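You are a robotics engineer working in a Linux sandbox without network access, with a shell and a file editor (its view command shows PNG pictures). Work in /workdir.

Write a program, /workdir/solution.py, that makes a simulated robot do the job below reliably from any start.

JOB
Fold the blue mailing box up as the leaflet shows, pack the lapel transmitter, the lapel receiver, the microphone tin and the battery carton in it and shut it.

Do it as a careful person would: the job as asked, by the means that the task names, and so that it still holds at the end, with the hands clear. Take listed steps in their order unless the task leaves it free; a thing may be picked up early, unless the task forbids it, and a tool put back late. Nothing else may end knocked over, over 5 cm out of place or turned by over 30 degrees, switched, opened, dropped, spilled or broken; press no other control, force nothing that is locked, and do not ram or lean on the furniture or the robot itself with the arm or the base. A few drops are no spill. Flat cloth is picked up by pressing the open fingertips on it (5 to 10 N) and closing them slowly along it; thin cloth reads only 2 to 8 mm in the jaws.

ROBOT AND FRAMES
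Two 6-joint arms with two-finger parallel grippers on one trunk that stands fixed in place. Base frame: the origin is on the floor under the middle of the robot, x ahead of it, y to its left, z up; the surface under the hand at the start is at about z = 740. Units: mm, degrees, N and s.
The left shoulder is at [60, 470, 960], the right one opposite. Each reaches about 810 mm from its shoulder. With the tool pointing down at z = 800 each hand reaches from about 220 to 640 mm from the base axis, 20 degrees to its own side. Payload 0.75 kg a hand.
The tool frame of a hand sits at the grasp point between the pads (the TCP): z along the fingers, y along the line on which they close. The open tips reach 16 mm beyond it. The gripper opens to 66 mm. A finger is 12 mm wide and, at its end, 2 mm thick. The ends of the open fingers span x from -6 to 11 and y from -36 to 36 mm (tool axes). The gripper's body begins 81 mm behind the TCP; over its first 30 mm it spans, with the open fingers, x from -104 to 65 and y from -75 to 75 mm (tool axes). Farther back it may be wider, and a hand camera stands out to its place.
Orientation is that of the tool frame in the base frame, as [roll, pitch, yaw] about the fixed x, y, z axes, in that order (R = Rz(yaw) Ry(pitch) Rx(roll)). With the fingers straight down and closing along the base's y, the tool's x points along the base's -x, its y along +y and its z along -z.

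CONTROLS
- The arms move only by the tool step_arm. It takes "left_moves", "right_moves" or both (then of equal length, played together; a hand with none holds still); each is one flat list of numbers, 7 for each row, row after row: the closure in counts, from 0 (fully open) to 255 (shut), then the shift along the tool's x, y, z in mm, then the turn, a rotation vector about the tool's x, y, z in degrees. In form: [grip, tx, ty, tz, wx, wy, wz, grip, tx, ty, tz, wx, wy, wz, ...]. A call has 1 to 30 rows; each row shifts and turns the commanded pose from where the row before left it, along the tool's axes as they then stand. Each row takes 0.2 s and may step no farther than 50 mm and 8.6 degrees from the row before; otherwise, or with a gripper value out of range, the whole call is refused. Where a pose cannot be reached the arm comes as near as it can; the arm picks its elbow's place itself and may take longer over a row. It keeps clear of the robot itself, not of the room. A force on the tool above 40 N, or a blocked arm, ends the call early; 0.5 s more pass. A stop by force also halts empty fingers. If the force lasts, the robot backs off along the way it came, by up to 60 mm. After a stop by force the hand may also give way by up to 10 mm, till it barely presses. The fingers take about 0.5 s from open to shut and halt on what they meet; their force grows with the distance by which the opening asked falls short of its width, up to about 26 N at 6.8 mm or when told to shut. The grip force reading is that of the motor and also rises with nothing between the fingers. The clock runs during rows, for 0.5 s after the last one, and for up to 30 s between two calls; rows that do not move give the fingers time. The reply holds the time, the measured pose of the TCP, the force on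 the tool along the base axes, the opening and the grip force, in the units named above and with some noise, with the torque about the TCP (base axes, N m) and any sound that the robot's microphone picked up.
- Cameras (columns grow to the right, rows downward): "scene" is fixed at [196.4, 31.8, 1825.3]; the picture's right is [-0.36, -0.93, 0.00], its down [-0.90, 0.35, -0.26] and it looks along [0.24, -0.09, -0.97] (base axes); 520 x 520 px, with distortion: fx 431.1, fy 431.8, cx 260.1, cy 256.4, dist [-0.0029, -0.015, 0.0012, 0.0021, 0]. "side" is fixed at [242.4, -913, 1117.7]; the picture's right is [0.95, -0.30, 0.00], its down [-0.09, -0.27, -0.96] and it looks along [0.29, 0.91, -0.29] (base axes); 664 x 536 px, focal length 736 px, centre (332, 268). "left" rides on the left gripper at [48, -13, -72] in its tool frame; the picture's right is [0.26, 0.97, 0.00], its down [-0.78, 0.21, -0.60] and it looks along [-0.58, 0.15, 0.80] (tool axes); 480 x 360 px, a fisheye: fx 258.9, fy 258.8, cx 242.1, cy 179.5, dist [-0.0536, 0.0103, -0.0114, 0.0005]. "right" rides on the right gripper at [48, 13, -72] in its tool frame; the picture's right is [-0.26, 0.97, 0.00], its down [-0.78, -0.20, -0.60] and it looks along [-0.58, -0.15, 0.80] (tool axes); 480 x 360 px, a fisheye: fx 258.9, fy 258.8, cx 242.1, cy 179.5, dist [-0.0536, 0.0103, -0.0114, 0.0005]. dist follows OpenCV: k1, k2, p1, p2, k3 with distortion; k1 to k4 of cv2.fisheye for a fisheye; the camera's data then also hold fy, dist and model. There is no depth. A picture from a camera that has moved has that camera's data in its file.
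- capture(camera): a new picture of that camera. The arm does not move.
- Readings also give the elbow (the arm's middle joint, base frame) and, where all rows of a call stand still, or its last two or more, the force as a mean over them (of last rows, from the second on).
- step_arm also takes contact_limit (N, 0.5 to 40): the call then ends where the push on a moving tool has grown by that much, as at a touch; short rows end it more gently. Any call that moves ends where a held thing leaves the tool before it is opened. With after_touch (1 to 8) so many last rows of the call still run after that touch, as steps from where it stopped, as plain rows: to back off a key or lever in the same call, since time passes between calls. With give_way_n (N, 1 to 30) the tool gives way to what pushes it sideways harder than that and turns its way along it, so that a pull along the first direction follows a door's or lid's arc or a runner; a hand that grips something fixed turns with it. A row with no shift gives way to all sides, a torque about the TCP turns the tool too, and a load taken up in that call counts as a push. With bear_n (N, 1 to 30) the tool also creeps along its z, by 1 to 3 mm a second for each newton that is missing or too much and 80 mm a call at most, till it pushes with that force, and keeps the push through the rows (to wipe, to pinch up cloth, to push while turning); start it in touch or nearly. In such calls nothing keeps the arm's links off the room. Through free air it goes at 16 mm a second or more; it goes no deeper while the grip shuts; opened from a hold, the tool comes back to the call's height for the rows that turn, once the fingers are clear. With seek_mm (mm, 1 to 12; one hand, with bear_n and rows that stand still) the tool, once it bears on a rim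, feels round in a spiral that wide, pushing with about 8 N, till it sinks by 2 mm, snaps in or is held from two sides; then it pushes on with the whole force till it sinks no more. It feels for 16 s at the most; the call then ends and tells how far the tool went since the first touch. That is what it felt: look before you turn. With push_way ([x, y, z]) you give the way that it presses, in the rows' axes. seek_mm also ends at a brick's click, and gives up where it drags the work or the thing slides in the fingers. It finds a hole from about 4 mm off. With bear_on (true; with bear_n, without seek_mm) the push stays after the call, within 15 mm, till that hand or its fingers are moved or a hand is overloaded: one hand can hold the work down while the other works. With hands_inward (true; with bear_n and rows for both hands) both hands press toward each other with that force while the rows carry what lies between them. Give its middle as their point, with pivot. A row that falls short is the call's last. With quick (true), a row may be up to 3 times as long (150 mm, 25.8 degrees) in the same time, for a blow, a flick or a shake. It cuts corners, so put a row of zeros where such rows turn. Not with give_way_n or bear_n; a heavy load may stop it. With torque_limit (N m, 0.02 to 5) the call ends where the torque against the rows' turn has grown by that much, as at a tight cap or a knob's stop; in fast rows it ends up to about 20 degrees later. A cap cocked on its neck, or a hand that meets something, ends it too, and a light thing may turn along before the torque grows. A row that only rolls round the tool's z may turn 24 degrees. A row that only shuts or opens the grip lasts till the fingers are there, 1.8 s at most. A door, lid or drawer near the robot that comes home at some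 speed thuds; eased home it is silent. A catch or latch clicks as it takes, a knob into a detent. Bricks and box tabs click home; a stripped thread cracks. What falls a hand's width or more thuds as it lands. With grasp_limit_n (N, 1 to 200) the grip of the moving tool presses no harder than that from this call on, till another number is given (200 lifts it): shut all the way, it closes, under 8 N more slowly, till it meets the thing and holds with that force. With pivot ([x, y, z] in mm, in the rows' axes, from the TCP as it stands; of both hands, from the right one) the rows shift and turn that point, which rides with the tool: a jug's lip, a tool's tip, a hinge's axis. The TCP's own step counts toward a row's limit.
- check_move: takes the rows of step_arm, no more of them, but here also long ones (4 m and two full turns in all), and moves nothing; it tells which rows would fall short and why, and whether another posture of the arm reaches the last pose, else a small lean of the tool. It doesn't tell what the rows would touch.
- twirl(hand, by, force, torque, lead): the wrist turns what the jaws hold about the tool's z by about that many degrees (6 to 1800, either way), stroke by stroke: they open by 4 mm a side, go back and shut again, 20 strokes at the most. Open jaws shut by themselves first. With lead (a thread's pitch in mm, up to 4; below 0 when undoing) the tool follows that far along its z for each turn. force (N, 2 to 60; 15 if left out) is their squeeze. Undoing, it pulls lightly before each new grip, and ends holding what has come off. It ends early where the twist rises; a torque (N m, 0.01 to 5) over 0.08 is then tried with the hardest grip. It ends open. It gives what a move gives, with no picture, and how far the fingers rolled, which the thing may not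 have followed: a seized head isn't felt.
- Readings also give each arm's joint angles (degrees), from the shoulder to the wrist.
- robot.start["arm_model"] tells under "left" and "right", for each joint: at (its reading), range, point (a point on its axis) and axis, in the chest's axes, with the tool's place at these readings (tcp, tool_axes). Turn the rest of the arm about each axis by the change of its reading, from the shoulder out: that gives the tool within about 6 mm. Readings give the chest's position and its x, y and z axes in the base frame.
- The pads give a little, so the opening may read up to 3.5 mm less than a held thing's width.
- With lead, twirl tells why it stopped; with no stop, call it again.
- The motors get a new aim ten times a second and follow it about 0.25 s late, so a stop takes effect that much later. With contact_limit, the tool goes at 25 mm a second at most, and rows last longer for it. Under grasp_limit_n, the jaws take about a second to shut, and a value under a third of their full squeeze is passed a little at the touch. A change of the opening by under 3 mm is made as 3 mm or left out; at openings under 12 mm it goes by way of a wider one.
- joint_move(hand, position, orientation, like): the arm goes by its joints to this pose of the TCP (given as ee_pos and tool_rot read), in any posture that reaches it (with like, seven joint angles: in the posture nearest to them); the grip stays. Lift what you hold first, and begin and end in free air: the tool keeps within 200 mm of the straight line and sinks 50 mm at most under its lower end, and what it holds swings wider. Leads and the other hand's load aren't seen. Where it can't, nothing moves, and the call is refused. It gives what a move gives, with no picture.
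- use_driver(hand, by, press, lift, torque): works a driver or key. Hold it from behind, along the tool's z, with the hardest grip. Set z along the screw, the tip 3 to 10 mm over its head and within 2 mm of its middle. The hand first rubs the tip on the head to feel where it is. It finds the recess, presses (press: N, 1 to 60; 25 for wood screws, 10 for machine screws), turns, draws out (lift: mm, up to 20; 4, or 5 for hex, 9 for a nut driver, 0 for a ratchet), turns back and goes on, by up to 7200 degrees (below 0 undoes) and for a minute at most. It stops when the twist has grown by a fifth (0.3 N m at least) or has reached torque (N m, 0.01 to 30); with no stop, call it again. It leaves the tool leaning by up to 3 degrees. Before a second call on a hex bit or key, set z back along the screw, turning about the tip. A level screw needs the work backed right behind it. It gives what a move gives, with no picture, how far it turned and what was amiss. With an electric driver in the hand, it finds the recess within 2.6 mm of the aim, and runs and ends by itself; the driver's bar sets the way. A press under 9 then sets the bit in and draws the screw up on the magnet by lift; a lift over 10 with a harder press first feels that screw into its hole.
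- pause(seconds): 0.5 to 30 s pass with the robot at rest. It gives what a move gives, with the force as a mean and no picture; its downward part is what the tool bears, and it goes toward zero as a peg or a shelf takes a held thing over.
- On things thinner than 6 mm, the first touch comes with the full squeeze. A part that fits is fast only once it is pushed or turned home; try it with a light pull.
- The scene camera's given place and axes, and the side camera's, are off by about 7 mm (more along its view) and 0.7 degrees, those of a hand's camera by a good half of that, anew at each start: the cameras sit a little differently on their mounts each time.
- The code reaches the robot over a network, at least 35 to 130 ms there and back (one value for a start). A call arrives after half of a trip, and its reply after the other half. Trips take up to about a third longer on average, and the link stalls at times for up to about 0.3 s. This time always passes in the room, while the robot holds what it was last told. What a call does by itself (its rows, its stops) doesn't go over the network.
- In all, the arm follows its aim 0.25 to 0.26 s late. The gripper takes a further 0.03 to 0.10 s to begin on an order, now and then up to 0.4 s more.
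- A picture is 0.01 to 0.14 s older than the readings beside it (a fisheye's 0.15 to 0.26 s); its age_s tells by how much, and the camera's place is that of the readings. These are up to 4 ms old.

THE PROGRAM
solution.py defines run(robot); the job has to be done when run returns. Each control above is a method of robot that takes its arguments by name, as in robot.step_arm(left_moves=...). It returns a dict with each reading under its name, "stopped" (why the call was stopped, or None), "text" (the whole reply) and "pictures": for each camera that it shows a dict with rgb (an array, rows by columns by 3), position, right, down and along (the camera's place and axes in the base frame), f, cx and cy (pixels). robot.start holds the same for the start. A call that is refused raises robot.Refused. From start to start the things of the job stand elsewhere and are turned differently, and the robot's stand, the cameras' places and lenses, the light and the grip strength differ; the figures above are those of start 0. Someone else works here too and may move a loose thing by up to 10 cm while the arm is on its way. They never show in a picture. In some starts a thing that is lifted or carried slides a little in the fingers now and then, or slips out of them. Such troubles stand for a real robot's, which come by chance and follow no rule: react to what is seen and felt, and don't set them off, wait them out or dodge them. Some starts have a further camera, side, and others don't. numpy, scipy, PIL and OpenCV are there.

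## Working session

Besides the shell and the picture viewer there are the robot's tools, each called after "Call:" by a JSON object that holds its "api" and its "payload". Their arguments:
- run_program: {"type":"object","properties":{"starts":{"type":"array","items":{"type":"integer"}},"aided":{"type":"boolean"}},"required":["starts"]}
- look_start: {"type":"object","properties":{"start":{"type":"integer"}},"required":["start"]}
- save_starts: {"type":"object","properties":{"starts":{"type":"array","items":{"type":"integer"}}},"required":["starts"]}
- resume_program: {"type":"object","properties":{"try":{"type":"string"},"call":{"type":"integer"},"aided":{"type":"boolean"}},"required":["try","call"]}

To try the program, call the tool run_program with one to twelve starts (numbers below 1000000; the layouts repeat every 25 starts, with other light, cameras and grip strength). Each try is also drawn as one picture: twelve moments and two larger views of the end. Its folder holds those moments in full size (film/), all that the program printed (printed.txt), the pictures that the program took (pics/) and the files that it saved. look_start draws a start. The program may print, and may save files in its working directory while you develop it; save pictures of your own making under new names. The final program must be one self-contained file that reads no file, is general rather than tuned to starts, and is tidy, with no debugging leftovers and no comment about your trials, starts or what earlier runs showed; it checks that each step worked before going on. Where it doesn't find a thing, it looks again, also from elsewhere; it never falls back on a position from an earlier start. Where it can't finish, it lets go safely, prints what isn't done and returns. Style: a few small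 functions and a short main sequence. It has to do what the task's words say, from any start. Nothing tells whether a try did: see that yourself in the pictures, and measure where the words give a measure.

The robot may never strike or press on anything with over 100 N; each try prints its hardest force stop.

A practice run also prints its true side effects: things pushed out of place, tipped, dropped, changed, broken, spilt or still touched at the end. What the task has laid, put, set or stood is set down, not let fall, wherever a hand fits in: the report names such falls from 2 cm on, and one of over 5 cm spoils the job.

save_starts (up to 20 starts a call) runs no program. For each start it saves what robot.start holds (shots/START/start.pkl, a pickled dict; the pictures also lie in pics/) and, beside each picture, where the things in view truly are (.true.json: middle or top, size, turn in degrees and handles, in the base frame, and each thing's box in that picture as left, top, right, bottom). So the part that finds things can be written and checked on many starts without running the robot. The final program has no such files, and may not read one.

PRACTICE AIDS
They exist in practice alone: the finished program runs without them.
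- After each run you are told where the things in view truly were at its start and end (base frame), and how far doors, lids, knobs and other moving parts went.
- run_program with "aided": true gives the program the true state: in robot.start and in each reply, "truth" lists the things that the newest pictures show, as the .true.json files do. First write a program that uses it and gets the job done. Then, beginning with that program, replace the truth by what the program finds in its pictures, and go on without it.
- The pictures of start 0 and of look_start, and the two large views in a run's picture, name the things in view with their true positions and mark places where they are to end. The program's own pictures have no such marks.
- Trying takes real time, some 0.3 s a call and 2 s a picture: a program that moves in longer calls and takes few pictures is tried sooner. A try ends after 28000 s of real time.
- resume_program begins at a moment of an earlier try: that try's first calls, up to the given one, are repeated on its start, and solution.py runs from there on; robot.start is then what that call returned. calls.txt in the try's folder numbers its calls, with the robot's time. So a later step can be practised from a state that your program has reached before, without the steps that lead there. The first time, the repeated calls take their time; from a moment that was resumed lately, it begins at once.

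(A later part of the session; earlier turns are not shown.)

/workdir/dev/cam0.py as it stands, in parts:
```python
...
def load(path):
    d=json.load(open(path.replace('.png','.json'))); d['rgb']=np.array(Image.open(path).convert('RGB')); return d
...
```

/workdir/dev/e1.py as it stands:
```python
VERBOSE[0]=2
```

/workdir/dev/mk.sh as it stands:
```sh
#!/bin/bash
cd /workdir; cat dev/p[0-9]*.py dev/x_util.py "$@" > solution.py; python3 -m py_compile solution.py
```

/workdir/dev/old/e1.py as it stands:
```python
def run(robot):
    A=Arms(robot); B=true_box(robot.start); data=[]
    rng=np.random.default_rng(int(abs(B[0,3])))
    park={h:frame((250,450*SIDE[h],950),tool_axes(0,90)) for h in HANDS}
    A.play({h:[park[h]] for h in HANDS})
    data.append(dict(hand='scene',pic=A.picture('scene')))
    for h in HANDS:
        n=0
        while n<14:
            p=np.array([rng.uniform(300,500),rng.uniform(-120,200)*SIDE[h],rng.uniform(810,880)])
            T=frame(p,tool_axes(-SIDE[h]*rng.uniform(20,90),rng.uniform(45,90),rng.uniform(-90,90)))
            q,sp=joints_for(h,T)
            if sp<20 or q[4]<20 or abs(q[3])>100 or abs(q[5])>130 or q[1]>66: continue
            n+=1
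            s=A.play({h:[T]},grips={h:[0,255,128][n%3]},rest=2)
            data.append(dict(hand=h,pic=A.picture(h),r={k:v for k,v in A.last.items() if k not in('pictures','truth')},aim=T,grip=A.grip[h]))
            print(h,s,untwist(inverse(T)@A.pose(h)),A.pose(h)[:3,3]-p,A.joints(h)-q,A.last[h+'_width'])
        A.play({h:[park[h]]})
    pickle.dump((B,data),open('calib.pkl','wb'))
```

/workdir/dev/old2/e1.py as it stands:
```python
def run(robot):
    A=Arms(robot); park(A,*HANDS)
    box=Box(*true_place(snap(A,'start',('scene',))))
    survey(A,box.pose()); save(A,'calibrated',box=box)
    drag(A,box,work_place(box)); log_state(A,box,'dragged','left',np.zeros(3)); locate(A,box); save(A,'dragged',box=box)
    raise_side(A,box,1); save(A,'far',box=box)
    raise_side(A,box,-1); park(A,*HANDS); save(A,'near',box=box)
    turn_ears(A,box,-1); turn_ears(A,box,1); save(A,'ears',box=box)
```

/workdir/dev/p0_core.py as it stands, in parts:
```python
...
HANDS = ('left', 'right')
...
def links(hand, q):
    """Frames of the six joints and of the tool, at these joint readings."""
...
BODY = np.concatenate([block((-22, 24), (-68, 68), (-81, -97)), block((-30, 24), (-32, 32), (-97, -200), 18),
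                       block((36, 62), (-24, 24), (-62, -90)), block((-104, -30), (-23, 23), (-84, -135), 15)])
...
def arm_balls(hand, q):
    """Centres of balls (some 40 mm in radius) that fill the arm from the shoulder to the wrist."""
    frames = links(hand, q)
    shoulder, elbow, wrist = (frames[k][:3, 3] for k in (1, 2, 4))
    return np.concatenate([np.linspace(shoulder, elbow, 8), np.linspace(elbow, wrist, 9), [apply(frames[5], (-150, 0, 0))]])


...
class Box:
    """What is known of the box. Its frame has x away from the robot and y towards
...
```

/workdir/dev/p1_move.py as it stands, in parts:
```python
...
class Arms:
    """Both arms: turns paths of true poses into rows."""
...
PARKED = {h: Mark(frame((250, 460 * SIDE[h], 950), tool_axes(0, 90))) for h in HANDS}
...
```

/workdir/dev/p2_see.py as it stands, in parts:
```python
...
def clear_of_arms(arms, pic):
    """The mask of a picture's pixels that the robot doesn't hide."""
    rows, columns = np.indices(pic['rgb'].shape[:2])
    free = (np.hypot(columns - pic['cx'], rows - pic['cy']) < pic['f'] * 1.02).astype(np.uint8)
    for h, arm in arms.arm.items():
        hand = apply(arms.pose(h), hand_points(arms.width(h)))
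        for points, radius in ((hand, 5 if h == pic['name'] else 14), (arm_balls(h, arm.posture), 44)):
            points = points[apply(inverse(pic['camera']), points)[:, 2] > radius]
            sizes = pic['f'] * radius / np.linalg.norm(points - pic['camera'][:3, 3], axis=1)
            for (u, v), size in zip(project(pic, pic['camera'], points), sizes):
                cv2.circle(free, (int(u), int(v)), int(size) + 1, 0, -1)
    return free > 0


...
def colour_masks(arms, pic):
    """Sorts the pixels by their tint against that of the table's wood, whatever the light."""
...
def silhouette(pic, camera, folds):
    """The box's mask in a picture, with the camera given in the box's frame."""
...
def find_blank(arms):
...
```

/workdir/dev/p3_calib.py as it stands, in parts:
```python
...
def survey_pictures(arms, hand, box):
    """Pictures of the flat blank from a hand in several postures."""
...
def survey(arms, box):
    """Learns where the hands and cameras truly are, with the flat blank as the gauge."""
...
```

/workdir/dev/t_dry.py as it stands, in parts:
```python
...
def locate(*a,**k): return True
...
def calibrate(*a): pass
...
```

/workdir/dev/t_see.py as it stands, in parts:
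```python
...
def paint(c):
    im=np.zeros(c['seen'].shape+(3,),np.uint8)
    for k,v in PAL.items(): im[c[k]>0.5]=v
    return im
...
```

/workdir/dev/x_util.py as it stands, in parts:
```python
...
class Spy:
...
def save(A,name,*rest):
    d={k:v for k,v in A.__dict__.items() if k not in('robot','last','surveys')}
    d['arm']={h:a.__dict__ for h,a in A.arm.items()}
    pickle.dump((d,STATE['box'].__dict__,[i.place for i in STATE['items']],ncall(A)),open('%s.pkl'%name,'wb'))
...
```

Call:
{"api": "run_program", "payload": {"starts": [10], "aided": true}}

```text
start 10: the program ran to its end; ended at 211 s after 99 calls; force stops 0; side effects: none; picture: runs/062_start10/film.png
truly, at the start (base frame, mm): blue mailing box middle [388.0, -31.0, 741.0], turned 1.0 degrees; lapel transmitter middle [514.0, -312.0, 750.0], turned -90.0 degrees; blue mailing box inside top [388.0, -30.0, 743.0], turned 1.0 degrees; lapel receiver middle [383.0, -343.0, 750.0], turned -22.0 degrees; microphone tin middle [565.0, 422.0, 749.0], turned -160.0 degrees; battery carton middle [548.0, 304.0, 748.0], turned 34.0 degrees; blue mailing box front wall middle [389.0, -140.0, 741.0], turned to -0.0 degrees (shut 90.0, open 0.0); blue mailing box left lid wing middle [268.0, 182.0, 741.0], turned to 0.0 degrees (shut 90.0, open 0.0); blue mailing box lid middle [385.0, 180.0, 741.0], turned to 0.0 degrees (shut 90.0, open 0.0); blue mailing box back wall middle [387.0, 77.0, 741.0], turned to -0.0 degrees (shut 90.0, open 0.0); blue mailing box wall top middle [390.0, -170.0, 741.0], turned to -0.0 degrees (shut 90.0, open 0.0); blue mailing box left back ear middle [259.0, 74.0, 741.0], turned to 0.0 degrees (shut 90.0, open 0.0); blue mailing box left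 front ear middle [261.0, -141.0, 741.0], turned to -0.0 degrees (shut 90.0, open 0.0); blue mailing box inner wall middle [390.0, -199.0, 741.0], turned to -0.0 degrees (shut 90.0, open 0.0); blue mailing box left side middle [260.0, -33.0, 741.0], turned to 0.0 degrees (shut 90.0, open 0.0); blue mailing box lid flap middle [384.0, 278.0, 741.0], turned to 0.0 degrees (shut 90.0, open 0.0)
truly, at the end (base frame, mm): blue mailing box middle [388.0, -31.0, 741.0], turned 1.0 degrees; lapel transmitter middle [514.0, -312.0, 750.0], turned -90.0 degrees; blue mailing box inside top [388.0, -30.0, 743.0], turned 1.0 degrees; lapel receiver middle [383.0, -343.0, 750.0], turned -22.0 degrees; microphone tin middle [565.0, 422.0, 749.0], turned -160.0 degrees; battery carton middle [548.0, 304.0, 748.0], turned 34.0 degrees; blue mailing box lid flap middle [384.0, 278.0, 741.0], turned to 0.0 degrees (shut 90.0, open 0.0); blue mailing box left lid wing middle [268.0, 182.0, 741.0], turned to 0.0 degrees (shut 90.0, open 0.0); blue mailing box inner wall middle [390.0, -199.0, 741.0], turned to -0.0 degrees (shut 90.0, open 0.0); blue mailing box lid middle [385.0, 180.0, 741.0], turned to 0.0 degrees (shut 90.0, open 0.0); blue mailing box left front ear middle [261.0, -141.0, 741.0], turned to -0.0 degrees (shut 90.0, open 0.0); blue mailing box wall top middle [390.0, -170.0, 741.0], turned to -0.0 degrees (shut 90.0, open 0.0); blue mailing box front wall middle [389.0, -140.0, 741.0], turned to -0.0 degrees (shut 90.0, open 0.0); blue mailing box right lid wing middle [503.0, 185.0, 741.0], turned to 0.0 degrees (shut 90.0, open 0.0); blue mailing box left back ear middle [259.0, 74.0, 741.0], turned to 0.0 degrees (shut 90.0, open 0.0)
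truly, parts that move: blue mailing box front wall turns from 90 (shut) to 0 (open) degrees: -0 at the start, -0 to -0 on the way, -0 at the end; blue mailing box left lid wing turns from 90 (shut) to 0 (open) degrees: 0 at the start, 0 to 0 on the way, 0 at the end; blue mailing box lid turns from 90 (shut) to 0 (open) degrees: 0 at the start, 0 to 0 on the way, 0 at the end; blue mailing box back wall turns from 90 (shut) to 0 (open) degrees: -0 at the start, -0 to -0 on the way, -0 at the end; blue mailing box wall top turns from 90 (shut) to 0 (open) degrees: -0 at the start, -0 to -0 on the way, -0 at the end; blue mailing box left back ear turns from 90 (shut) to 0 (open) degrees: 0 at the start, 0 to 0 on the way, 0 at the end; blue mailing box left front ear turns from 90 (shut) to 0 (open) degrees: -0 at the start, -0 to -0 on the way, -0 at the end; blue mailing box inner wall turns from 90 (shut) to 0 (open) degrees: -0 at the start, -0 to -0 on the way, -0 at the end
Stopped: the left camera does not agree with the blank. Not done: survey the blank, make room for folding, survey the work place, raise the sides, turn the ears in, roll the front wall in, fold the lid's wings, fold the lid's flap, set the box ready for packing, pack the lapel transmitter, pack the lapel receiver, pack the microphone tin, pack the battery carton, shut the lid.
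```

```bash
cd /workdir; head -12 runs/062_start10/log.txt | cut -c1-150; head -24 runs/062_start10/calls.txt | cut -c1-100; cat runs/062_start10/pics/005_left.json; ls runs/062_start10/pics/*.png | head -20 | xargs -n1 basename | paste -s
```

```text
> 0 find_blank
  fit scene [393.8 -14.2   0.7] err [ 5.8 16.8 -0.1]  | [388.0, -31.0] 1.0 
< ok 4s [388.0, -31.0] 1.0 
> 6 survey
  fit scene [393.8 -14.2   0.7] err [ 5.8 16.8 -0.1]  | [388.0, -31.0] 1.0 
  fit scene [393.8 -14.2   0.7] err [ 5.8 16.8 -0.1]  | [388.0, -31.0] 1.0 
TROUBLE 34 Trouble('the left camera does not agree with the blank') [388.0, -31.0] 1.0 
> 37 survey
  fit scene [393.8 -14.2   0.7] err [ 5.8 16.8 -0.1]  | [388.0, -31.0] 1.0 
  fit scene [393.8 -14.2   0.6] err [ 5.8 16.8 -0.1]  | [388.0, -31.0] 1.0 
TROUBLE 65 Trouble('the left camera does not agree with the blank') [388.0, -31.0] 1.0 
> 68 survey
1 4.2 s step_arm
2 5.0 s joint_move
3 5.8 s step_arm
4 6.5 s joint_move
5 7.3 s step_arm
6 7.4 s capture
7 8.6 s capture
8 13.4 s step_arm
9 13.5 s capture
10 16.5 s step_arm
11 16.5 s capture
12 20.5 s step_arm
13 20.6 s capture
14 25.2 s step_arm
15 25.3 s capture
16 29.9 s step_arm
17 29.9 s capture
18 33.5 s step_arm
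19 33.6 s capture
20 38.0 s step_arm
21 42.6 s step_arm
22 42.6 s capture
23 45.6 s step_arm
24 45.7 s capture
000_left.png	000_right.png	000_scene.png	000_side.png	007_scene.png	008_scene.png	010_left.png	013_left.png	015_left.png	018_left.png	020_left.png	023_left.png	027_right.png	029_right.png	032_right.png	034_right.png	037_right.png	039_right.png	042_scene.png	047_scene.pngcat: runs/062_start10/pics/005_left.json: No such file or directory
```

```bash
cd /workdir; cat > dev/e2.py <<'E'
def run(robot):
    A=Arms(robot); A.robot=Spy(robot); box=find_blank(A)
    pics,place=[locate(A,box)],box.place.copy(); T=dict(TRUTH)
    for h in HANDS: pics+=survey_pictures(A,h,box)
    for p in pics: p['colours']={k:v>0 for k,v in p['colours'].items()}
    pickle.dump((place,box.mirror,pics,T,A.last),open('survey.pkl','wb'))
E
dev/mk.sh dev/e2.py
```

```text
(no output)
```

Call:
{"api": "run_program", "payload": {"starts": [10,8,13,19], "aided": true}}

```text
start 10: the program ran to its end; ended at 67 s after 33 calls; force stops 0; side effects: none; picture: runs/063_start10/film.png
truly, at the start (base frame, mm): blue mailing box middle [388.0, -31.0, 741.0], turned 1.0 degrees; lapel transmitter middle [514.0, -312.0, 750.0], turned -90.0 degrees; blue mailing box inside top [388.0, -30.0, 743.0], turned 1.0 degrees; lapel receiver middle [383.0, -343.0, 750.0], turned -22.0 degrees; microphone tin middle [565.0, 422.0, 749.0], turned -160.0 degrees; battery carton middle [548.0, 304.0, 748.0], turned 34.0 degrees; blue mailing box front wall middle [389.0, -140.0, 741.0], turned to -0.0 degrees (shut 90.0, open 0.0); blue mailing box left lid wing middle [268.0, 182.0, 741.0], turned to 0.0 degrees (shut 90.0, open 0.0); blue mailing box lid middle [385.0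, 180.0, 741.0], turned to 0.0 degrees (shut 90.0, open 0.0); blue mailing box back wall middle [387.0, 77.0, 741.0], turned to -0.0 degrees (shut 90.0, open 0.0); blue mailing box wall top middle [390.0, -170.0, 741.0], turned to -0.0 degrees (shut 90.0, open 0.0); blue mailing box left back ear middle [259.0, 74.0, 741.0], turned to 0.0 degrees (shut 90.0, open 0.0); blue mailing box left front ear middle [261.0, -141.0, 741.0], turned to -0.0 degrees (shut 90.0, open 0.0); blue mailing box inner wall middle [390.0, -199.0, 741.0], turned to -0.0 degrees (shut 90.0, open 0.0); blue mailing box left side middle [260.0, -33.0, 741.0], turned to 0.0 degrees (shut 90.0, open 0.0); blue mailing box lid flap middle [384.0, 278.0, 741.0], turned to 0.0 degrees (shut 90.0, open 0.0)
truly, at the end (base frame, mm): blue mailing box middle [388.0, -31.0, 741.0], turned 1.0 degrees; lapel transmitter middle [514.0, -312.0, 750.0], turned -90.0 degrees; blue mailing box inside top [388.0, -30.0, 743.0], turned 1.0 degrees; lapel receiver middle [383.0, -343.0, 750.0], turned -22.0 degrees; microphone tin middle [565.0, 422.0, 749.0], turned -160.0 degrees; battery carton middle [548.0, 304.0, 748.0], turned 34.0 degrees; blue mailing box lid flap middle [384.0, 278.0, 741.0], turned to 0.0 degrees (shut 90.0, open 0.0); blue mailing box left lid wing middle [268.0, 182.0, 741.0], turned to 0.0 degrees (shut 90.0, open 0.0); blue mailing box inner wall middle [390.0, -199.0, 741.0], turned to -0.0 degrees (shut 90.0, open 0.0); blue mailing box lid middle [385.0, 180.0, 741.0], turned to 0.0 degrees (shut 90.0, open 0.0); blue mailing box left front ear middle [261.0, -141.0, 741.0], turned to -0.0 degrees (shut 90.0, open 0.0); blue mailing box wall top middle [390.0, -170.0,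 741.0], turned to -0.0 degrees (shut 90.0, open 0.0); blue mailing box front wall middle [389.0, -140.0, 741.0], turned to -0.0 degrees (shut 90.0, open 0.0); blue mailing box right lid wing middle [503.0, 185.0, 741.0], turned to 0.0 degrees (shut 90.0, open 0.0); blue mailing box left back ear middle [259.0, 74.0, 741.0], turned to 0.0 degrees (shut 90.0, open 0.0)
truly, parts that move: blue mailing box front wall turns from 90 (shut) to 0 (open) degrees: -0 at the start, -0 to -0 on the way, -0 at the end; blue mailing box left lid wing turns from 90 (shut) to 0 (open) degrees: 0 at the start, 0 to 0 on the way, 0 at the end; blue mailing box lid turns from 90 (shut) to 0 (open) degrees: 0 at the start, 0 to 0 on the way, 0 at the end; blue mailing box back wall turns from 90 (shut) to 0 (open) degrees: -0 at the start, -0 to -0 on the way, -0 at the end; blue mailing box wall top turns from 90 (shut) to 0 (open) degrees: -0 at the start, -0 to -0 on the way, -0 at the end; blue mailing box left back ear turns from 90 (shut) to 0 (open) degrees: 0 at the start, 0 to 0 on the way, 0 at the end; blue mailing box left front ear turns from 90 (shut) to 0 (open) degrees: -0 at the start, -0 to -0 on the way, -0 at the end; blue mailing box inner wall turns from 90 (shut) to 0 (open) degrees: -0 at the start, -0 to -0 on the way, -0 at the end

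start 8: the program ran to its end; ended at 68 s after 33 calls; force stops 0; side effects: none; picture: runs/063_start8/film.png
truly, at the start (base frame, mm): blue mailing box middle [375.0, 64.0, 741.0], turned -34.0 degrees; lapel transmitter middle [445.0, -357.0, 750.0], turned 172.0 degrees; blue mailing box inside top [376.0, 66.0, 743.0], turned -34.0 degrees; lapel receiver middle [345.0, -229.0, 750.0], turned 41.0 degrees; microphone tin middle [387.0, 585.0, 749.0], turned 156.0 degrees; battery carton middle [337.0, 468.0, 748.0], turned 150.0 degrees; blue mailing box left lid wing middle [398.0, 308.0, 741.0], turned to 0.0 degrees (shut 90.0, open 0.0); blue mailing box lid middle [493.0, 240.0, 741.0], turned to 0.0 degrees (shut 90.0, open 0.0); blue mailing box left back ear middle [329.0, 225.0, 741.0], turned to 0.0 degrees (shut 90.0, open 0.0); blue mailing box lid flap middle [548.0, 321.0, 741.0], turned to 0.0 degrees (shut 90.0, open 0.0); blue mailing box back wall middle [436.0, 154.0, 741.0], turned to -0.0 degrees (shut 90.0, open 0.0); blue mailing box right lid wing middle [592.0, 177.0, 741.0], turned to 0.0 degrees (shut 90.0, open 0.0); blue mailing box wall top middle [298.0, -50.0, 741.0], turned to -0.0 degrees (shut 90.0, open 0.0); blue mailing box front wall middle [315.0, -25.0, 741.0], turned to -0.0 degrees (shut 90.0, open 0.0); blue mailing box inner wall middle [282.0, -75.0, 741.0], turned to -0.0 degrees (shut 90.0, open 0.0); blue mailing box left side middle [269.0, 136.0, 741.0], turned to 0.0 degrees (shut 90.0, open 0.0)
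truly, at the end (base frame, mm): blue mailing box middle [375.0, 64.0, 741.0], turned -34.0 degrees; lapel transmitter middle [445.0, -357.0, 750.0], turned 172.0 degrees; blue mailing box inside top [376.0, 66.0, 743.0], turned -34.0 degrees; lapel receiver middle [345.0, -229.0, 750.0], turned 41.0 degrees; microphone tin middle [387.0, 585.0, 749.0], turned 156.0 degrees; battery carton middle [337.0, 468.0, 748.0], turned 150.0 degrees; blue mailing box left lid wing middle [398.0, 308.0, 741.0], turned to 0.0 degrees (shut 90.0, open 0.0); blue mailing box left back ear middle [329.0, 225.0, 741.0], turned to 0.0 degrees (shut 90.0, open 0.0); blue mailing box left side middle [269.0, 136.0, 741.0], turned to 0.0 degrees (shut 90.0, open 0.0); blue mailing box lid flap middle [548.0, 321.0, 741.0], turned to 0.0 degrees (shut 90.0, open 0.0); blue mailing box lid middle [493.0, 240.0, 741.0], turned to 0.0 degrees (shut 90.0, open 0.0); blue mailing box back wall middle [436.0, 154.0, 741.0], turned to -0.0 degrees (shut 90.0, open 0.0); blue mailing box inner wall middle [282.0, -75.0, 741.0], turned to -0.0 degrees (shut 90.0, open 0.0)
truly, parts that move: blue mailing box left lid wing turns from 90 (shut) to 0 (open) degrees: 0 at the start, 0 to 0 on the way, 0 at the end; blue mailing box lid turns from 90 (shut) to 0 (open) degrees: 0 at the start, 0 to 0 on the way, 0 at the end; blue mailing box left back ear turns from 90 (shut) to 0 (open) degrees: 0 at the start, 0 to 0 on the way, 0 at the end; blue mailing box lid flap turns from 90 (shut) to 0 (open) degrees: 0 at the start, 0 to 0 on the way, 0 at the end; blue mailing box back wall turns from 90 (shut) to 0 (open) degrees: -0 at the start, -0 to -0 on the way, -0 at the end; blue mailing box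 right lid wing turns from 90 (shut) to 0 (open) degrees: 0 at the start, 0 to 0 on the way, 0 at the end; blue mailing box wall top turns from 90 (shut) to 0 (open) degrees: -0 at the start, -0 to -0 on the way, -0 at the end; blue mailing box front wall turns from 90 (shut) to 0 (open) degrees: -0 at the start, -0 to -0 on the way, -0 at the end

start 13: the program ran to its end; ended at 66 s after 33 calls; force stops 0; side effects: none; picture: runs/063_start13/film.png
truly, at the start (base frame, mm): blue mailing box middle [452.0, 107.0, 741.0], turned 154.0 degrees; lapel transmitter middle [563.0, -224.0, 750.0], turned 60.0 degrees; blue mailing box inside top [451.0, 105.0, 743.0], turned 154.0 degrees; lapel receiver middle [399.0, -309.0, 750.0], turned 68.0 degrees; microphone tin middle [367.0, 455.0, 749.0], turned -19.0 degrees; battery carton middle [581.0, 460.0, 748.0], turned 91.0 degrees; blue mailing box lid middle [360.0, -84.0, 741.0], turned to 0.0 degrees (shut 90.0, open 0.0); blue mailing box back wall middle [405.0, 9.0, 741.0], turned to -0.0 degrees (shut 90.0, open 0.0); blue mailing box right lid wing middle [253.0, -36.0, 741.0], turned to 0.0 degrees (shut 90.0, open 0.0); blue mailing box right back ear middle [290.0, 65.0, 741.0], turned to 0.0 degrees (shut 90.0, open 0.0); blue mailing box lid flap middle [317.0, -172.0, 741.0], turned to 0.0 degrees (shut 90.0, open 0.0); blue mailing box left lid wing middle [464.0, -137.0, 741.0], turned to 0.0 degrees (shut 90.0, open 0.0); blue mailing box left back ear middle [520.0, -46.0, 741.0], turned to 0.0 degrees (shut 90.0, open 0.0); blue mailing box right front ear middle [383.0, 259.0, 741.0], turned to -0.0 degrees (shut 90.0, open 0.0); blue mailing box right side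 middle [336.0, 162.0, 741.0], turned to 0.0 degrees (shut 90.0, open 0.0); blue mailing box front wall middle [499.0, 204.0, 741.0], turned to -0.0 degrees (shut 90.0, open 0.0)
truly, at the end (base frame, mm): blue mailing box middle [452.0, 107.0, 741.0], turned 154.0 degrees; lapel transmitter middle [563.0, -224.0, 750.0], turned 60.0 degrees; blue mailing box inside top [451.0, 105.0, 743.0], turned 154.0 degrees; lapel receiver middle [399.0, -309.0, 750.0], turned 68.0 degrees; microphone tin middle [367.0, 455.0, 749.0], turned -19.0 degrees; battery carton middle [581.0, 460.0, 748.0], turned 91.0 degrees; blue mailing box right front ear middle [383.0, 259.0, 741.0], turned to -0.0 degrees (shut 90.0, open 0.0); blue mailing box lid flap middle [317.0, -172.0, 741.0], turned to 0.0 degrees (shut 90.0, open 0.0); blue mailing box right side middle [336.0, 162.0, 741.0], turned to 0.0 degrees (shut 90.0, open 0.0); blue mailing box inner wall middle [524.0, 258.0, 741.0], turned to -0.0 degrees (shut 90.0, open 0.0); blue mailing box wall top middle [512.0, 231.0, 741.0], turned to -0.0 degrees (shut 90.0, open 0.0); blue mailing box front wall middle [499.0, 204.0, 741.0], turned to -0.0 degrees (shut 90.0, open 0.0); blue mailing box left lid wing middle [464.0, -137.0, 741.0], turned to 0.0 degrees (shut 90.0, open 0.0); blue mailing box right back ear middle [290.0, 65.0, 741.0], turned to 0.0 degrees (shut 90.0, open 0.0); blue mailing box lid middle [360.0, -84.0, 741.0], turned to 0.0 degrees (shut 90.0, open 0.0)
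truly, parts that move: blue mailing box lid turns from 90 (shut) to 0 (open) degrees: 0 at the start, 0 to 0 on the way, 0 at the end; blue mailing box back wall turns from 90 (shut) to 0 (open) degrees: -0 at the start, -0 to -0 on the way, -0 at the end; blue mailing box right lid wing turns from 90 (shut) to 0 (open) degrees: 0 at the start, 0 to 0 on the way, 0 at the end; blue mailing box right back ear turns from 90 (shut) to 0 (open) degrees: 0 at the start, 0 to 0 on the way, 0 at the end; blue mailing box lid flap turns from 90 (shut) to 0 (open) degrees: 0 at the start, 0 to 0 on the way, 0 at the end; blue mailing box left lid wing turns from 90 (shut) to 0 (open) degrees: 0 at the start, 0 to 0 on the way, 0 at the end; blue mailing box left back ear turns from 90 (shut) to 0 (open) degrees: 0 at the start, 0 to 0 on the way, 0 at the end; blue mailing box right front ear turns from 90 (shut) to 0 (open) degrees: -0 at the start, -0 to -0 on the way, -0 at the end

start 19: the program ran to its end; ended at 69 s after 33 calls; force stops 0; side effects: none; picture: runs/063_start19/film.png
truly, at the start (base frame, mm): blue mailing box middle [407.0, -72.0, 741.0], turned -12.0 degrees; lapel transmitter middle [620.0, -379.0, 750.0], turned -99.0 degrees; blue mailing box inside top [407.0, -71.0, 743.0], turned -12.0 degrees; lapel receiver middle [438.0, -435.0, 750.0], turned 13.0 degrees; microphone tin middle [329.0, 305.0, 749.0], turned -53.0 degrees; battery carton middle [453.0, 354.0, 748.0], turned -78.0 degrees; blue mailing box left back ear middle [304.0, 59.0, 741.0], turned to 0.0 degrees (shut 90.0, open 0.0); blue mailing box left lid wing middle [336.0, 162.0, 741.0], turned to 0.0 degrees (shut 90.0, open 0.0); blue mailing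 box back wall middle [429.0, 34.0, 741.0], turned to -0.0 degrees (shut 90.0, open 0.0); blue mailing box lid middle [450.0, 134.0, 741.0], turned to 0.0 degrees (shut 90.0, open 0.0); blue mailing box left side middle [282.0, -46.0, 741.0], turned to 0.0 degrees (shut 90.0, open 0.0); blue mailing box lid flap middle [471.0, 231.0, 741.0], turned to 0.0 degrees (shut 90.0, open 0.0); blue mailing box left front ear middle [260.0, -151.0, 741.0], turned to -0.0 degrees (shut 90.0, open 0.0); blue mailing box front wall middle [385.0, -178.0, 741.0], turned to -0.0 degrees (shut 90.0, open 0.0); blue mailing box wall top middle [379.0, -208.0, 741.0], turned to -0.0 degrees (shut 90.0, open 0.0); blue mailing box inner wall middle [373.0, -236.0, 741.0], turned to -0.0 degrees (shut 90.0, open 0.0)
truly, at the end (base frame, mm): blue mailing box middle [407.0, -72.0, 741.0], turned -12.0 degrees; lapel transmitter middle [620.0, -379.0, 750.0], turned -99.0 degrees; blue mailing box inside top [407.0, -71.0, 743.0], turned -12.0 degrees; lapel receiver middle [438.0, -435.0, 750.0], turned 13.0 degrees; microphone tin middle [329.0, 305.0, 749.0], turned -53.0 degrees; battery carton middle [453.0, 354.0, 748.0], turned -78.0 degrees; blue mailing box inner wall middle [373.0, -236.0, 741.0], turned to -0.0 degrees (shut 90.0, open 0.0); blue mailing box wall top middle [379.0, -208.0, 741.0], turned to -0.0 degrees (shut 90.0, open 0.0); blue mailing box left front ear middle [260.0, -151.0, 741.0], turned to -0.0 degrees (shut 90.0, open 0.0); blue mailing box left lid wing middle [336.0, 162.0, 741.0], turned to 0.0 degrees (shut 90.0, open 0.0); blue mailing box front wall middle [385.0, -178.0, 741.0], turned to -0.0 degrees (shut 90.0, open 0.0); blue mailing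 box lid flap middle [471.0, 231.0, 741.0], turned to 0.0 degrees (shut 90.0, open 0.0); blue mailing box right front ear middle [510.0, -204.0, 741.0], turned to -0.0 degrees (shut 90.0, open 0.0); blue mailing box lid middle [450.0, 134.0, 741.0], turned to 0.0 degrees (shut 90.0, open 0.0)
truly, parts that move: blue mailing box left back ear turns from 90 (shut) to 0 (open) degrees: 0 at the start, 0 to 0 on the way, 0 at the end; blue mailing box left lid wing turns from 90 (shut) to 0 (open) degrees: 0 at the start, 0 to 0 on the way, 0 at the end; blue mailing box back wall turns from 90 (shut) to 0 (open) degrees: -0 at the start, -0 to -0 on the way, -0 at the end; blue mailing box lid turns from 90 (shut) to 0 (open) degrees: 0 at the start, 0 to 0 on the way, 0 at the end; blue mailing box left side turns from 90 (shut) to 0 (open) degrees: 0 at the start, 0 to 0 on the way, 0 at the end; blue mailing box lid flap turns from 90 (shut) to 0 (open) degrees: 0 at the start, 0 to 0 on the way, 0 at the end; blue mailing box left front ear turns from 90 (shut) to 0 (open) degrees: -0 at the start, -0 to -0 on the way, -0 at the end; blue mailing box front wall turns from 90 (shut) to 0 (open) degrees: -0 at the start, -0 to -0 on the way, -0 at the end
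```

```bash
cd /workdir; cat > dev/t_cal2.py <<'E'
import sys,glob,os,pickle,time
os.chdir('/tmp'); exec(''.join(open(f).read() for f in sorted(glob.glob('/workdir/dev/p[0-9]*.py'))))
from PIL import Image
np.set_printoptions(precision=1,suppress=True,linewidth=200)
exec(open('/workdir/dev/t_see.py').read().split("class Fake")[1].split("return s.start")[1].split("if __name__")[0])
_fe=fit_edges
def fit_edges(v,x,r):
    x,left=_fe(v,x,r); print('  inl',[ '%d/%d'%((np.abs(e)<1).sum(),len(e)) for e in left]); FIT[:]=[v,x]; return x,left
FIT=[]
class R: pass
for run in sys.argv[1:]:
    place,m,pics,T,last=pickle.load(open('/workdir/runs/%s/survey.pkl'%run,'rb'))
    for p in pics: p['colours']={k:v.astype(np.float32) for k,v in p['colours'].items()}
    r=R(); r.start=last; A=Arms(r); box=Box(place,m); t0=time.time()
    try: calibrate(A,box,[(place,pics)])
    except Trouble as e: print(e)
    print(run,A.arm['left'].errors,A.arm['right'].errors,A.scene_errors,box.place[:2]-T['box']['centre'][:2],'%.1fs'%(time.time()-t0))
ims=[]
for pic,own,model in FIT[0][1:]:
    im=(0.5*paint(pic['colours'])+0.5*pic['rgb']).astype(np.uint8); c,_=model(FIT[1][own])
    cs,_=cv2.findContours((silhouette(pic,c,{})>0.5).astype(np.uint8),cv2.RETR_LIST,cv2.CHAIN_APPROX_NONE); cv2.drawContours(im,cs,-1,(255,0,0),1)
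    ims.append(cv2.resize(im,(384,288),interpolation=cv2.INTER_AREA))
Image.fromarray(np.vstack([np.hstack(ims[i:i+4]) for i in range(0,12,4)])).save('/tmp/m.png')
E
python3 dev/t_cal2.py 063_start8 063_start13 063_start19 063_start10
```

```text
  inl ['194/194', '0/0', '6/6', '4/4', '0/0', '6/6', '10/10', '0/0', '0/0', '0/0', '0/0', '1/1', '17/17']
the left camera does not agree with the blank
063_start8 [0. 0. 0. 0. 0. 0. 0. 0. 0. 0. 0. 0. 0. 0. 0.] [0. 0. 0. 0. 0. 0. 0. 0. 0. 0. 0. 0. 0. 0. 0.] [0. 0. 0. 0. 0. 0.] [6.  2.7] 1.6s
  inl ['185/186', '0/0', '2/2', '8/8', '0/0', '0/0', '0/0', '0/0', '1/1', '0/0', '1/2', '0/0', '13/13']
the left camera does not agree with the blank
063_start13 [0. 0. 0. 0. 0. 0. 0. 0. 0. 0. 0. 0. 0. 0. 0.] [0. 0. 0. 0. 0. 0. 0. 0. 0. 0. 0. 0. 0. 0. 0.] [0. 0. 0. 0. 0. 0.] [-1.8  4. ] 1.6s
  inl ['196/198', '0/0', '2/2', '8/10', '2/2', '0/0', '2/2', '0/0', '2/2', '0/0', '1/1', '4/4', '13/13']
the left camera does not agree with the blank
063_start19 [0. 0. 0. 0. 0. 0. 0. 0. 0. 0. 0. 0. 0. 0. 0.] [0. 0. 0. 0. 0. 0. 0. 0. 0. 0. 0. 0. 0. 0. 0.] [0. 0. 0. 0. 0. 0.] [-8.5  2.2] 1.4s
  inl ['163/164', '0/0', '1/1', '4/4', '1/1', '0/0', '2/2', '0/0', '3/3', '0/0', '0/0', '0/0', '9/10']
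the left camera does not agree with the blank
063_start10 [0. 0. 0. 0. 0. 0. 0. 0. 0. 0. 0. 0. 0. 0. 0.] [0. 0. 0. 0. 0. 0. 0. 0. 0. 0. 0. 0. 0. 0. 0.] [0. 0. 0. 0. 0. 0.] [ 5.8 16.8] 1.6s
```

View /tmp/m.png

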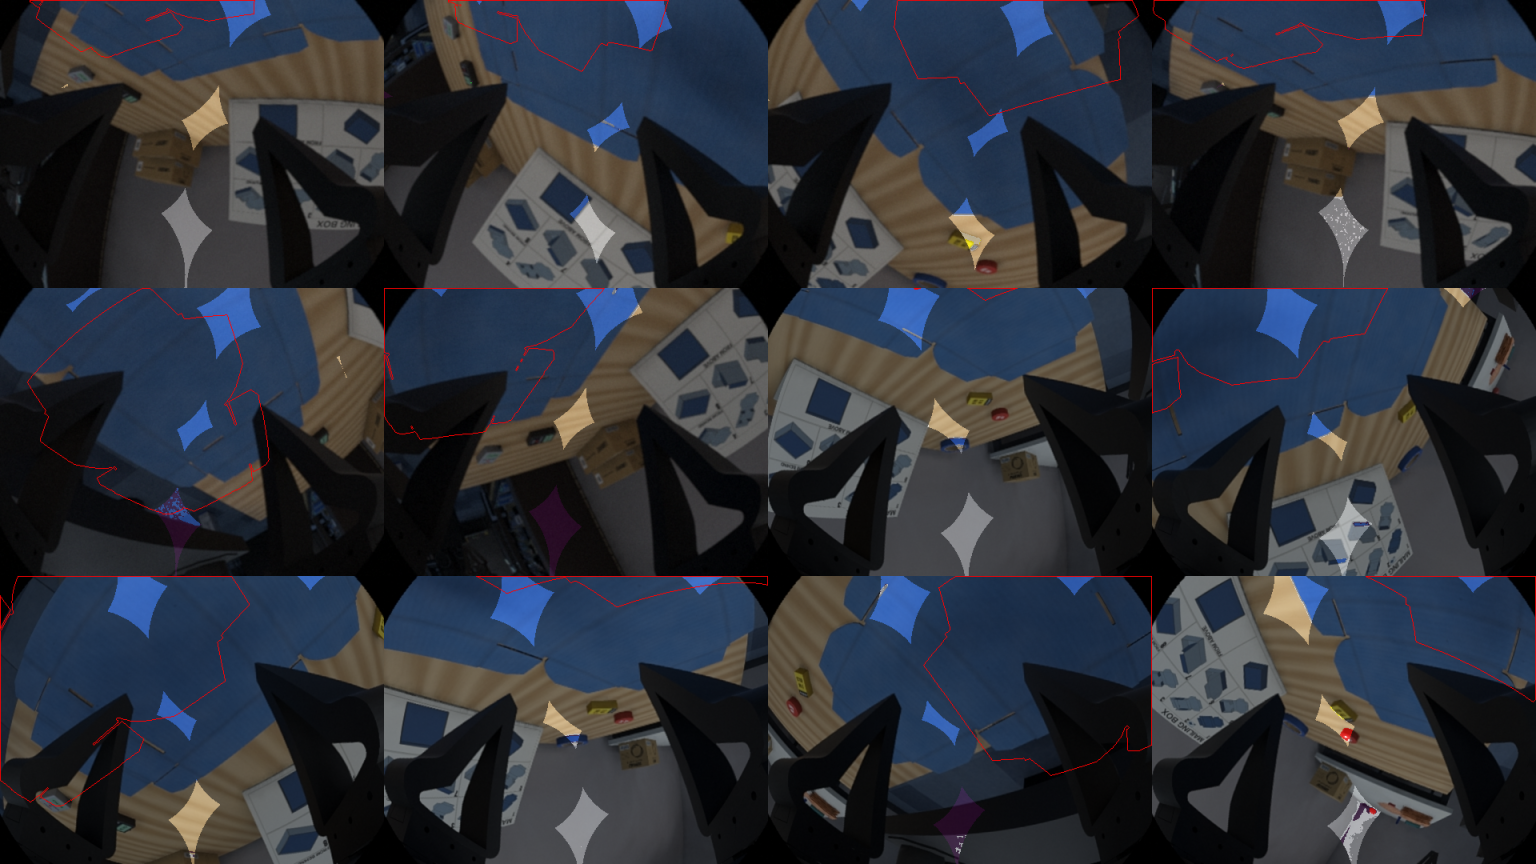

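```bash
cd /workdir; python3 - <<'E'
p='dev/p2_see.py'; s=open(p).read()
s=s.replace('''        for points, radius in ((hand, 5 if h == pic['name'] else 14), (arm_balls(h, arm.posture), 48)):''','XX')
s=s.replace('''        for points, radius in ((hand, 5 if h == pic['name'] else 14), (arm_balls(h, arm.posture), 44)):
''','''        for points, radius in [(hand[:-len(BODY)], 4)] if h == pic['name'] else [(hand, 14), (arm_balls(h, arm.posture), 44)]:
''')
open(p,'w').write(s)
p='dev/t_cal2.py'; s=open(p).read()
s=s.replace("    r=R(); r.start=last; A=Arms(r); box","""    r=R(); r.start=last; A=Arms(r)
    for p in pics[1:]:
        A.pose=lambda h:links(h,p['joints'])[-1] if h==p['name'] else PARKED[h].pose
        p['colours']=colour_masks(A,p)
    del A.pose
    box""")
open(p,'w').write(s)
E
python3 dev/t_cal2.py 063_start8 063_start13 063_start10 063_start19
```

```text
  inl ['196/196', '116/116', '76/80', '81/82', '77/82', '79/84', '44/50', '109/112', '76/81', '66/66', '76/87', '75/75', '66/70']
063_start8 [ 0.5 -0.2  0.4 -2.8  0.9  3.7  3.1 -3.  -3.1  1.1  2.8 -1.   0.3  0.  -0.1] [ 0.1  0.1 -0.6  0.2 -0.5 -1.  -2.1  0.1 -1.9  1.2 -1.6  4.2 -0.2  0.3  0.1] [-1.3 -0.6  0.8 -0.2  0.  -1.1] [1.8 0.3] 1.5s
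  inl ['186/188', '111/111', '66/69', '82/83', '88/89', '63/67', '55/57', '106/106', '81/87', '70/72', '88/88', '72/72', '71/71']
063_start13 [ 0.2 -0.2 -0.4  1.5 -0.7  2.6  0.3  0.9 -5.  -2.8  0.5  3.9 -0.3 -0.1 -0.1] [ 0.2  0.   0.  -1.9 -0.3 -3.7 -2.5  1.9 -0.5 -0.3 -0.5  2.4 -0.2  0.4  0.3] [ 1.5  0.2 -1.6 -0.1  0.3 -0.4] [ 2.1 -2.7] 1.5s
  inl ['163/164', '110/111', '61/61', '70/79', '81/89', '68/69', '52/56', '92/94', '65/66', '79/79', '74/78', '53/59', '59/62']
063_start10 [ 0.3 -0.1 -0.1  0.  -3.3  2.9 -8.6  5.7 -3.1  1.3  1.3  5.   0.1  0.3  0.1] [-0.2 -0.3  0.5  1.   1.  -4.9  7.7  1.6  0.7  2.2 -0.4 -0.3 -0.2 -0.1 -0.2] [ 2.8 -0.7  0.4 -0.1  0.5 -0.2] [1.6 1.1] 1.6s
  inl ['195/197', '108/110', '60/60', '82/98', '83/87', '76/81', '58/58', '111/112', '67/68', '82/83', '91/103', '84/89', '76/79']
063_start19 [-0.5 -0.3  0.2  1.4  0.9  0.5 -2.4  0.8 -3.3  2.8 -0.4  2.4 -0.2 -0.  -0.1] [-0.4  0.1 -0.3  2.3  0.8  1.8 -1.9 -1.   0.7  0.5 -1.7 -6.1 -0.8 -0.1 -0. ] [-0.3 -1.7  2.5  0.   0.1  0.1] [-5.5  0.2] 1.7s
```

View /tmp/m.png

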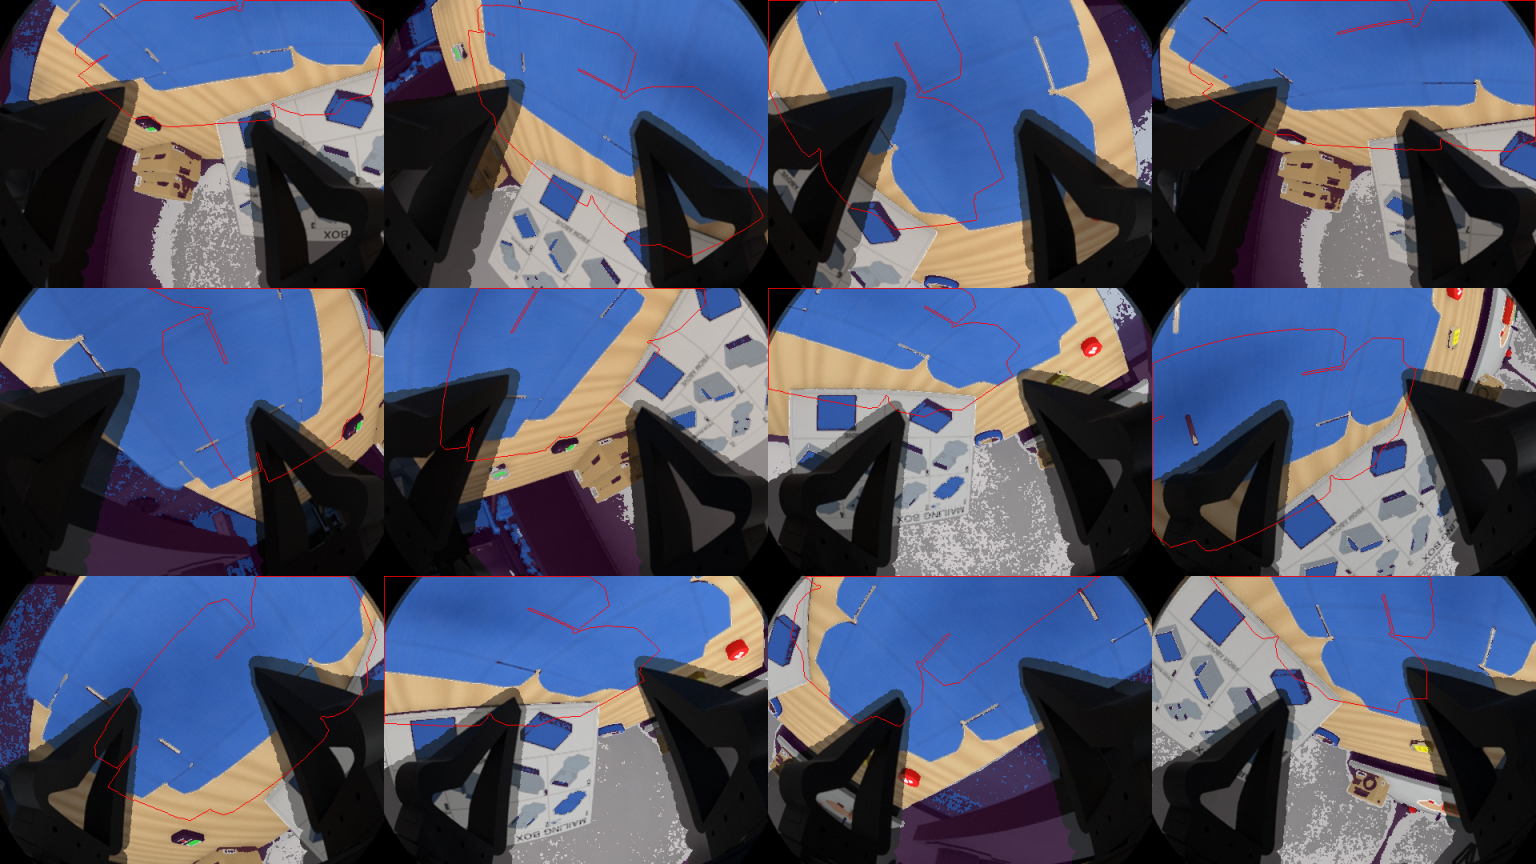

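```bash
cd /workdir; echo "VERBOSE[0]=1" > dev/e1.py; dev/mk.sh dev/e1.py
```

```text
(no output)
```

Call:
{"api": "run_program", "payload": {"starts": [10,13], "aided": true}}

```text
start 10: the program ran to its end; ended at 734 s after 320 calls; force stops 2, the hardest at 40 N; side effects: lapel box on the floor; picture: runs/064_start10/film.png
truly, at the start (base frame, mm): blue mailing box middle [388.0, -31.0, 741.0], turned 1.0 degrees; lapel transmitter middle [514.0, -312.0, 750.0], turned -90.0 degrees; blue mailing box inside top [388.0, -30.0, 743.0], turned 1.0 degrees; lapel receiver middle [383.0, -343.0, 750.0], turned -22.0 degrees; microphone tin middle [565.0, 422.0, 749.0], turned -160.0 degrees; battery carton middle [548.0, 304.0, 748.0], turned 34.0 degrees; blue mailing box front wall middle [389.0, -140.0, 741.0], turned to -0.0 degrees (shut 90.0, open 0.0); blue mailing box left lid wing middle [268.0, 182.0, 741.0], turned to 0.0 degrees (shut 90.0, open 0.0); blue mailing box lid middle [385.0, 180.0, 741.0], turned to 0.0 degrees (shut 90.0, open 0.0); blue mailing box back wall middle [387.0, 77.0, 741.0], turned to -0.0 degrees (shut 90.0, open 0.0); blue mailing box wall top middle [390.0, -170.0, 741.0], turned to -0.0 degrees (shut 90.0, open 0.0); blue mailing box left back ear middle [259.0, 74.0, 741.0], turned to 0.0 degrees (shut 90.0, open 0.0); blue mailing box left front ear middle [261.0, -141.0, 741.0], turned to -0.0 degrees (shut 90.0, open 0.0); blue mailing box inner wall middle [390.0, -199.0, 741.0], turned to -0.0 degrees (shut 90.0, open 0.0); blue mailing box left side middle [260.0, -33.0, 741.0], turned to 0.0 degrees (shut 90.0, open 0.0); blue mailing box lid flap middle [384.0, 278.0, 741.0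], turned to 0.0 degrees (shut 90.0, open 0.0)
truly, at the end (base frame, mm): blue mailing box middle [174.0, -581.0, 2.0], turned -28.0 degrees; lapel transmitter middle [387.0, -442.0, 750.0], turned -87.0 degrees; blue mailing box inside top [175.0, -580.0, 3.0], turned -28.0 degrees; lapel receiver middle [486.0, -444.0, 750.0], turned -86.0 degrees; microphone tin middle [520.0, 439.0, 749.0], turned -157.0 degrees; battery carton middle [382.0, 439.0, 748.0], turned 86.0 degrees
truly, parts that move: blue mailing box front wall turns from 90 (shut) to 0 (open) degrees: -0 at the start, -0 to 90.2 on the way, 85.9 at the end; blue mailing box left lid wing turns from 90 (shut) to 0 (open) degrees: 0 at the start, 0 to 0.3 on the way, 0.3 at the end; blue mailing box lid turns from 90 (shut) to 0 (open) degrees: 0 at the start, -1.1 to 0.2 on the way, -1.1 at the end; blue mailing box back wall turns from 90 (shut) to 0 (open) degrees: -0 at the start, -1.4 to 0.6 on the way, 0.6 at the end; blue mailing box wall top turns from 90 (shut) to 0 (open) degrees: -0 at the start, -0.7 to 61.6 on the way, 40.7 at the end; blue mailing box left back ear turns from 90 (shut) to 0 (open) degrees: 0 at the start, -29.2 to 152.1 on the way, 85 at the end; blue mailing box left front ear turns from 90 (shut) to 0 (open) degrees: -0 at the start, -29.2 to 146.7 on the way, 89.3 at the end; blue mailing box inner wall turns from 90 (shut) to 0 (open) degrees: -0 at the start, -0.9 to 126.8 on the way, 101.2 at the end
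Stopped: the box cannot be made out. Not done: roll the front wall in, fold the lid's wings, fold the lid's flap, set the box ready for packing, pack the lapel transmitter, pack the lapel receiver, pack the microphone tin, pack the battery carton, shut the lid.

start 13: the program ran to its end; ended at 996 s after 434 calls; force stops 1, the hardest at 40 N; side effects: none; picture: runs/064_start13/film.png
truly, at the start (base frame, mm): blue mailing box middle [452.0, 107.0, 741.0], turned 154.0 degrees; lapel transmitter middle [563.0, -224.0, 750.0], turned 60.0 degrees; blue mailing box inside top [451.0, 105.0, 743.0], turned 154.0 degrees; lapel receiver middle [399.0, -309.0, 750.0], turned 68.0 degrees; microphone tin middle [367.0, 455.0, 749.0], turned -19.0 degrees; battery carton middle [581.0, 460.0, 748.0], turned 91.0 degrees; blue mailing box lid middle [360.0, -84.0, 741.0], turned to 0.0 degrees (shut 90.0, open 0.0); blue mailing box back wall middle [405.0, 9.0, 741.0], turned to -0.0 degrees (shut 90.0, open 0.0); blue mailing box right lid wing middle [253.0, -36.0, 741.0], turned to 0.0 degrees (shut 90.0, open 0.0); blue mailing box right back ear middle [290.0, 65.0, 741.0], turned to 0.0 degrees (shut 90.0, open 0.0); blue mailing box lid flap middle [317.0, -172.0, 741.0], turned to 0.0 degrees (shut 90.0, open 0.0); blue mailing box left lid wing middle [464.0, -137.0, 741.0], turned to 0.0 degrees (shut 90.0, open 0.0); blue mailing box left back ear middle [520.0, -46.0, 741.0], turned to 0.0 degrees (shut 90.0, open 0.0); blue mailing box right front ear middle [383.0, 259.0, 741.0], turned to -0.0 degrees (shut 90.0, open 0.0); blue mailing box right side middle [336.0, 162.0, 741.0], turned to 0.0 degrees (shut 90.0, open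 0.0); blue mailing box front wall middle [499.0, 204.0, 741.0], turned to -0.0 degrees (shut 90.0, open 0.0)
truly, at the end (base frame, mm): blue mailing box middle [416.0, 89.0, 741.0], turned 178.0 degrees; lapel transmitter middle [522.0, -439.0, 750.0], turned 94.0 degrees; blue mailing box inside top [416.0, 87.0, 743.0], turned 178.0 degrees; lapel receiver middle [382.0, -438.0, 750.0], turned 95.0 degrees; microphone tin middle [367.0, 455.0, 749.0], turned -19.0 degrees; battery carton middle [518.0, 476.0, 748.0], turned 90.0 degrees; blue mailing box inner wall middle [420.0, 229.0, 787.0], turned to 46.0 degrees (shut 90.0, open 0.0); blue mailing box wall top middle [420.0, 224.0, 759.0], turned to 20.8 degrees (shut 90.0, open 0.0); blue mailing box lid flap middle [407.0, -221.0, 742.0], turned to 0.9 degrees (shut 90.0, open 0.0); blue mailing box right front ear middle [344.0, 172.0, 770.0], turned to 84.0 degrees (shut 90.0, open 0.0); blue mailing box front wall middle [419.0, 196.0, 749.0], turned to 16.9 degrees (shut 90.0, open 0.0); blue mailing box right lid wing middle [292.0, -122.0, 742.0], turned to 0.5 degrees (shut 90.0, open 0.0); blue mailing box right side middle [312.0, 92.0, 768.0], turned to 86.1 degrees (shut 90.0, open 0.0); blue mailing box left front ear middle [493.0, 169.0, 771.0], turned to 83.0 degrees (shut 90.0, open 0.0); blue mailing box lid middle [409.0, -122.0, 742.0], turned to -0.0 degrees (shut 90.0, open 0.0)
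truly, parts that move: blue mailing box lid turns from 90 (shut) to 0 (open) degrees: 0 at the start, -0.2 to 2 on the way, -0 at the end; blue mailing box back wall turns from 90 (shut) to 0 (open) degrees: -0 at the start, -1.5 to 1.9 on the way, 0 at the end; blue mailing box right lid wing turns from 90 (shut) to 0 (open) degrees: 0 at the start, 0 to 0.6 on the way, 0.5 at the end; blue mailing box right back ear turns from 90 (shut) to 0 (open) degrees: 0 at the start, -27.3 to 154.2 on the way, 86.1 at the end; blue mailing box lid flap turns from 90 (shut) to 0 (open) degrees: 0 at the start, 0 to 1.2 on the way, 0.9 at the end; blue mailing box left lid wing turns from 90 (shut) to 0 (open) degrees: 0 at the start, 0 to 0.3 on the way, 0.2 at the end; blue mailing box left back ear turns from 90 (shut) to 0 (open) degrees: 0 at the start, -28.2 to 148.3 on the way, 83.2 at the end; blue mailing box right front ear turns from 90 (shut) to 0 (open) degrees: -0 at the start, -27.3 to 149.7 on the way, 84 at the end
Stopped: the front has not stayed folded. Not done: roll the front wall in, fold the lid's wings, fold the lid's flap, set the box ready for packing, pack the lapel transmitter, pack the lapel receiver, pack the microphone tin, pack the battery carton, shut the lid.
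```

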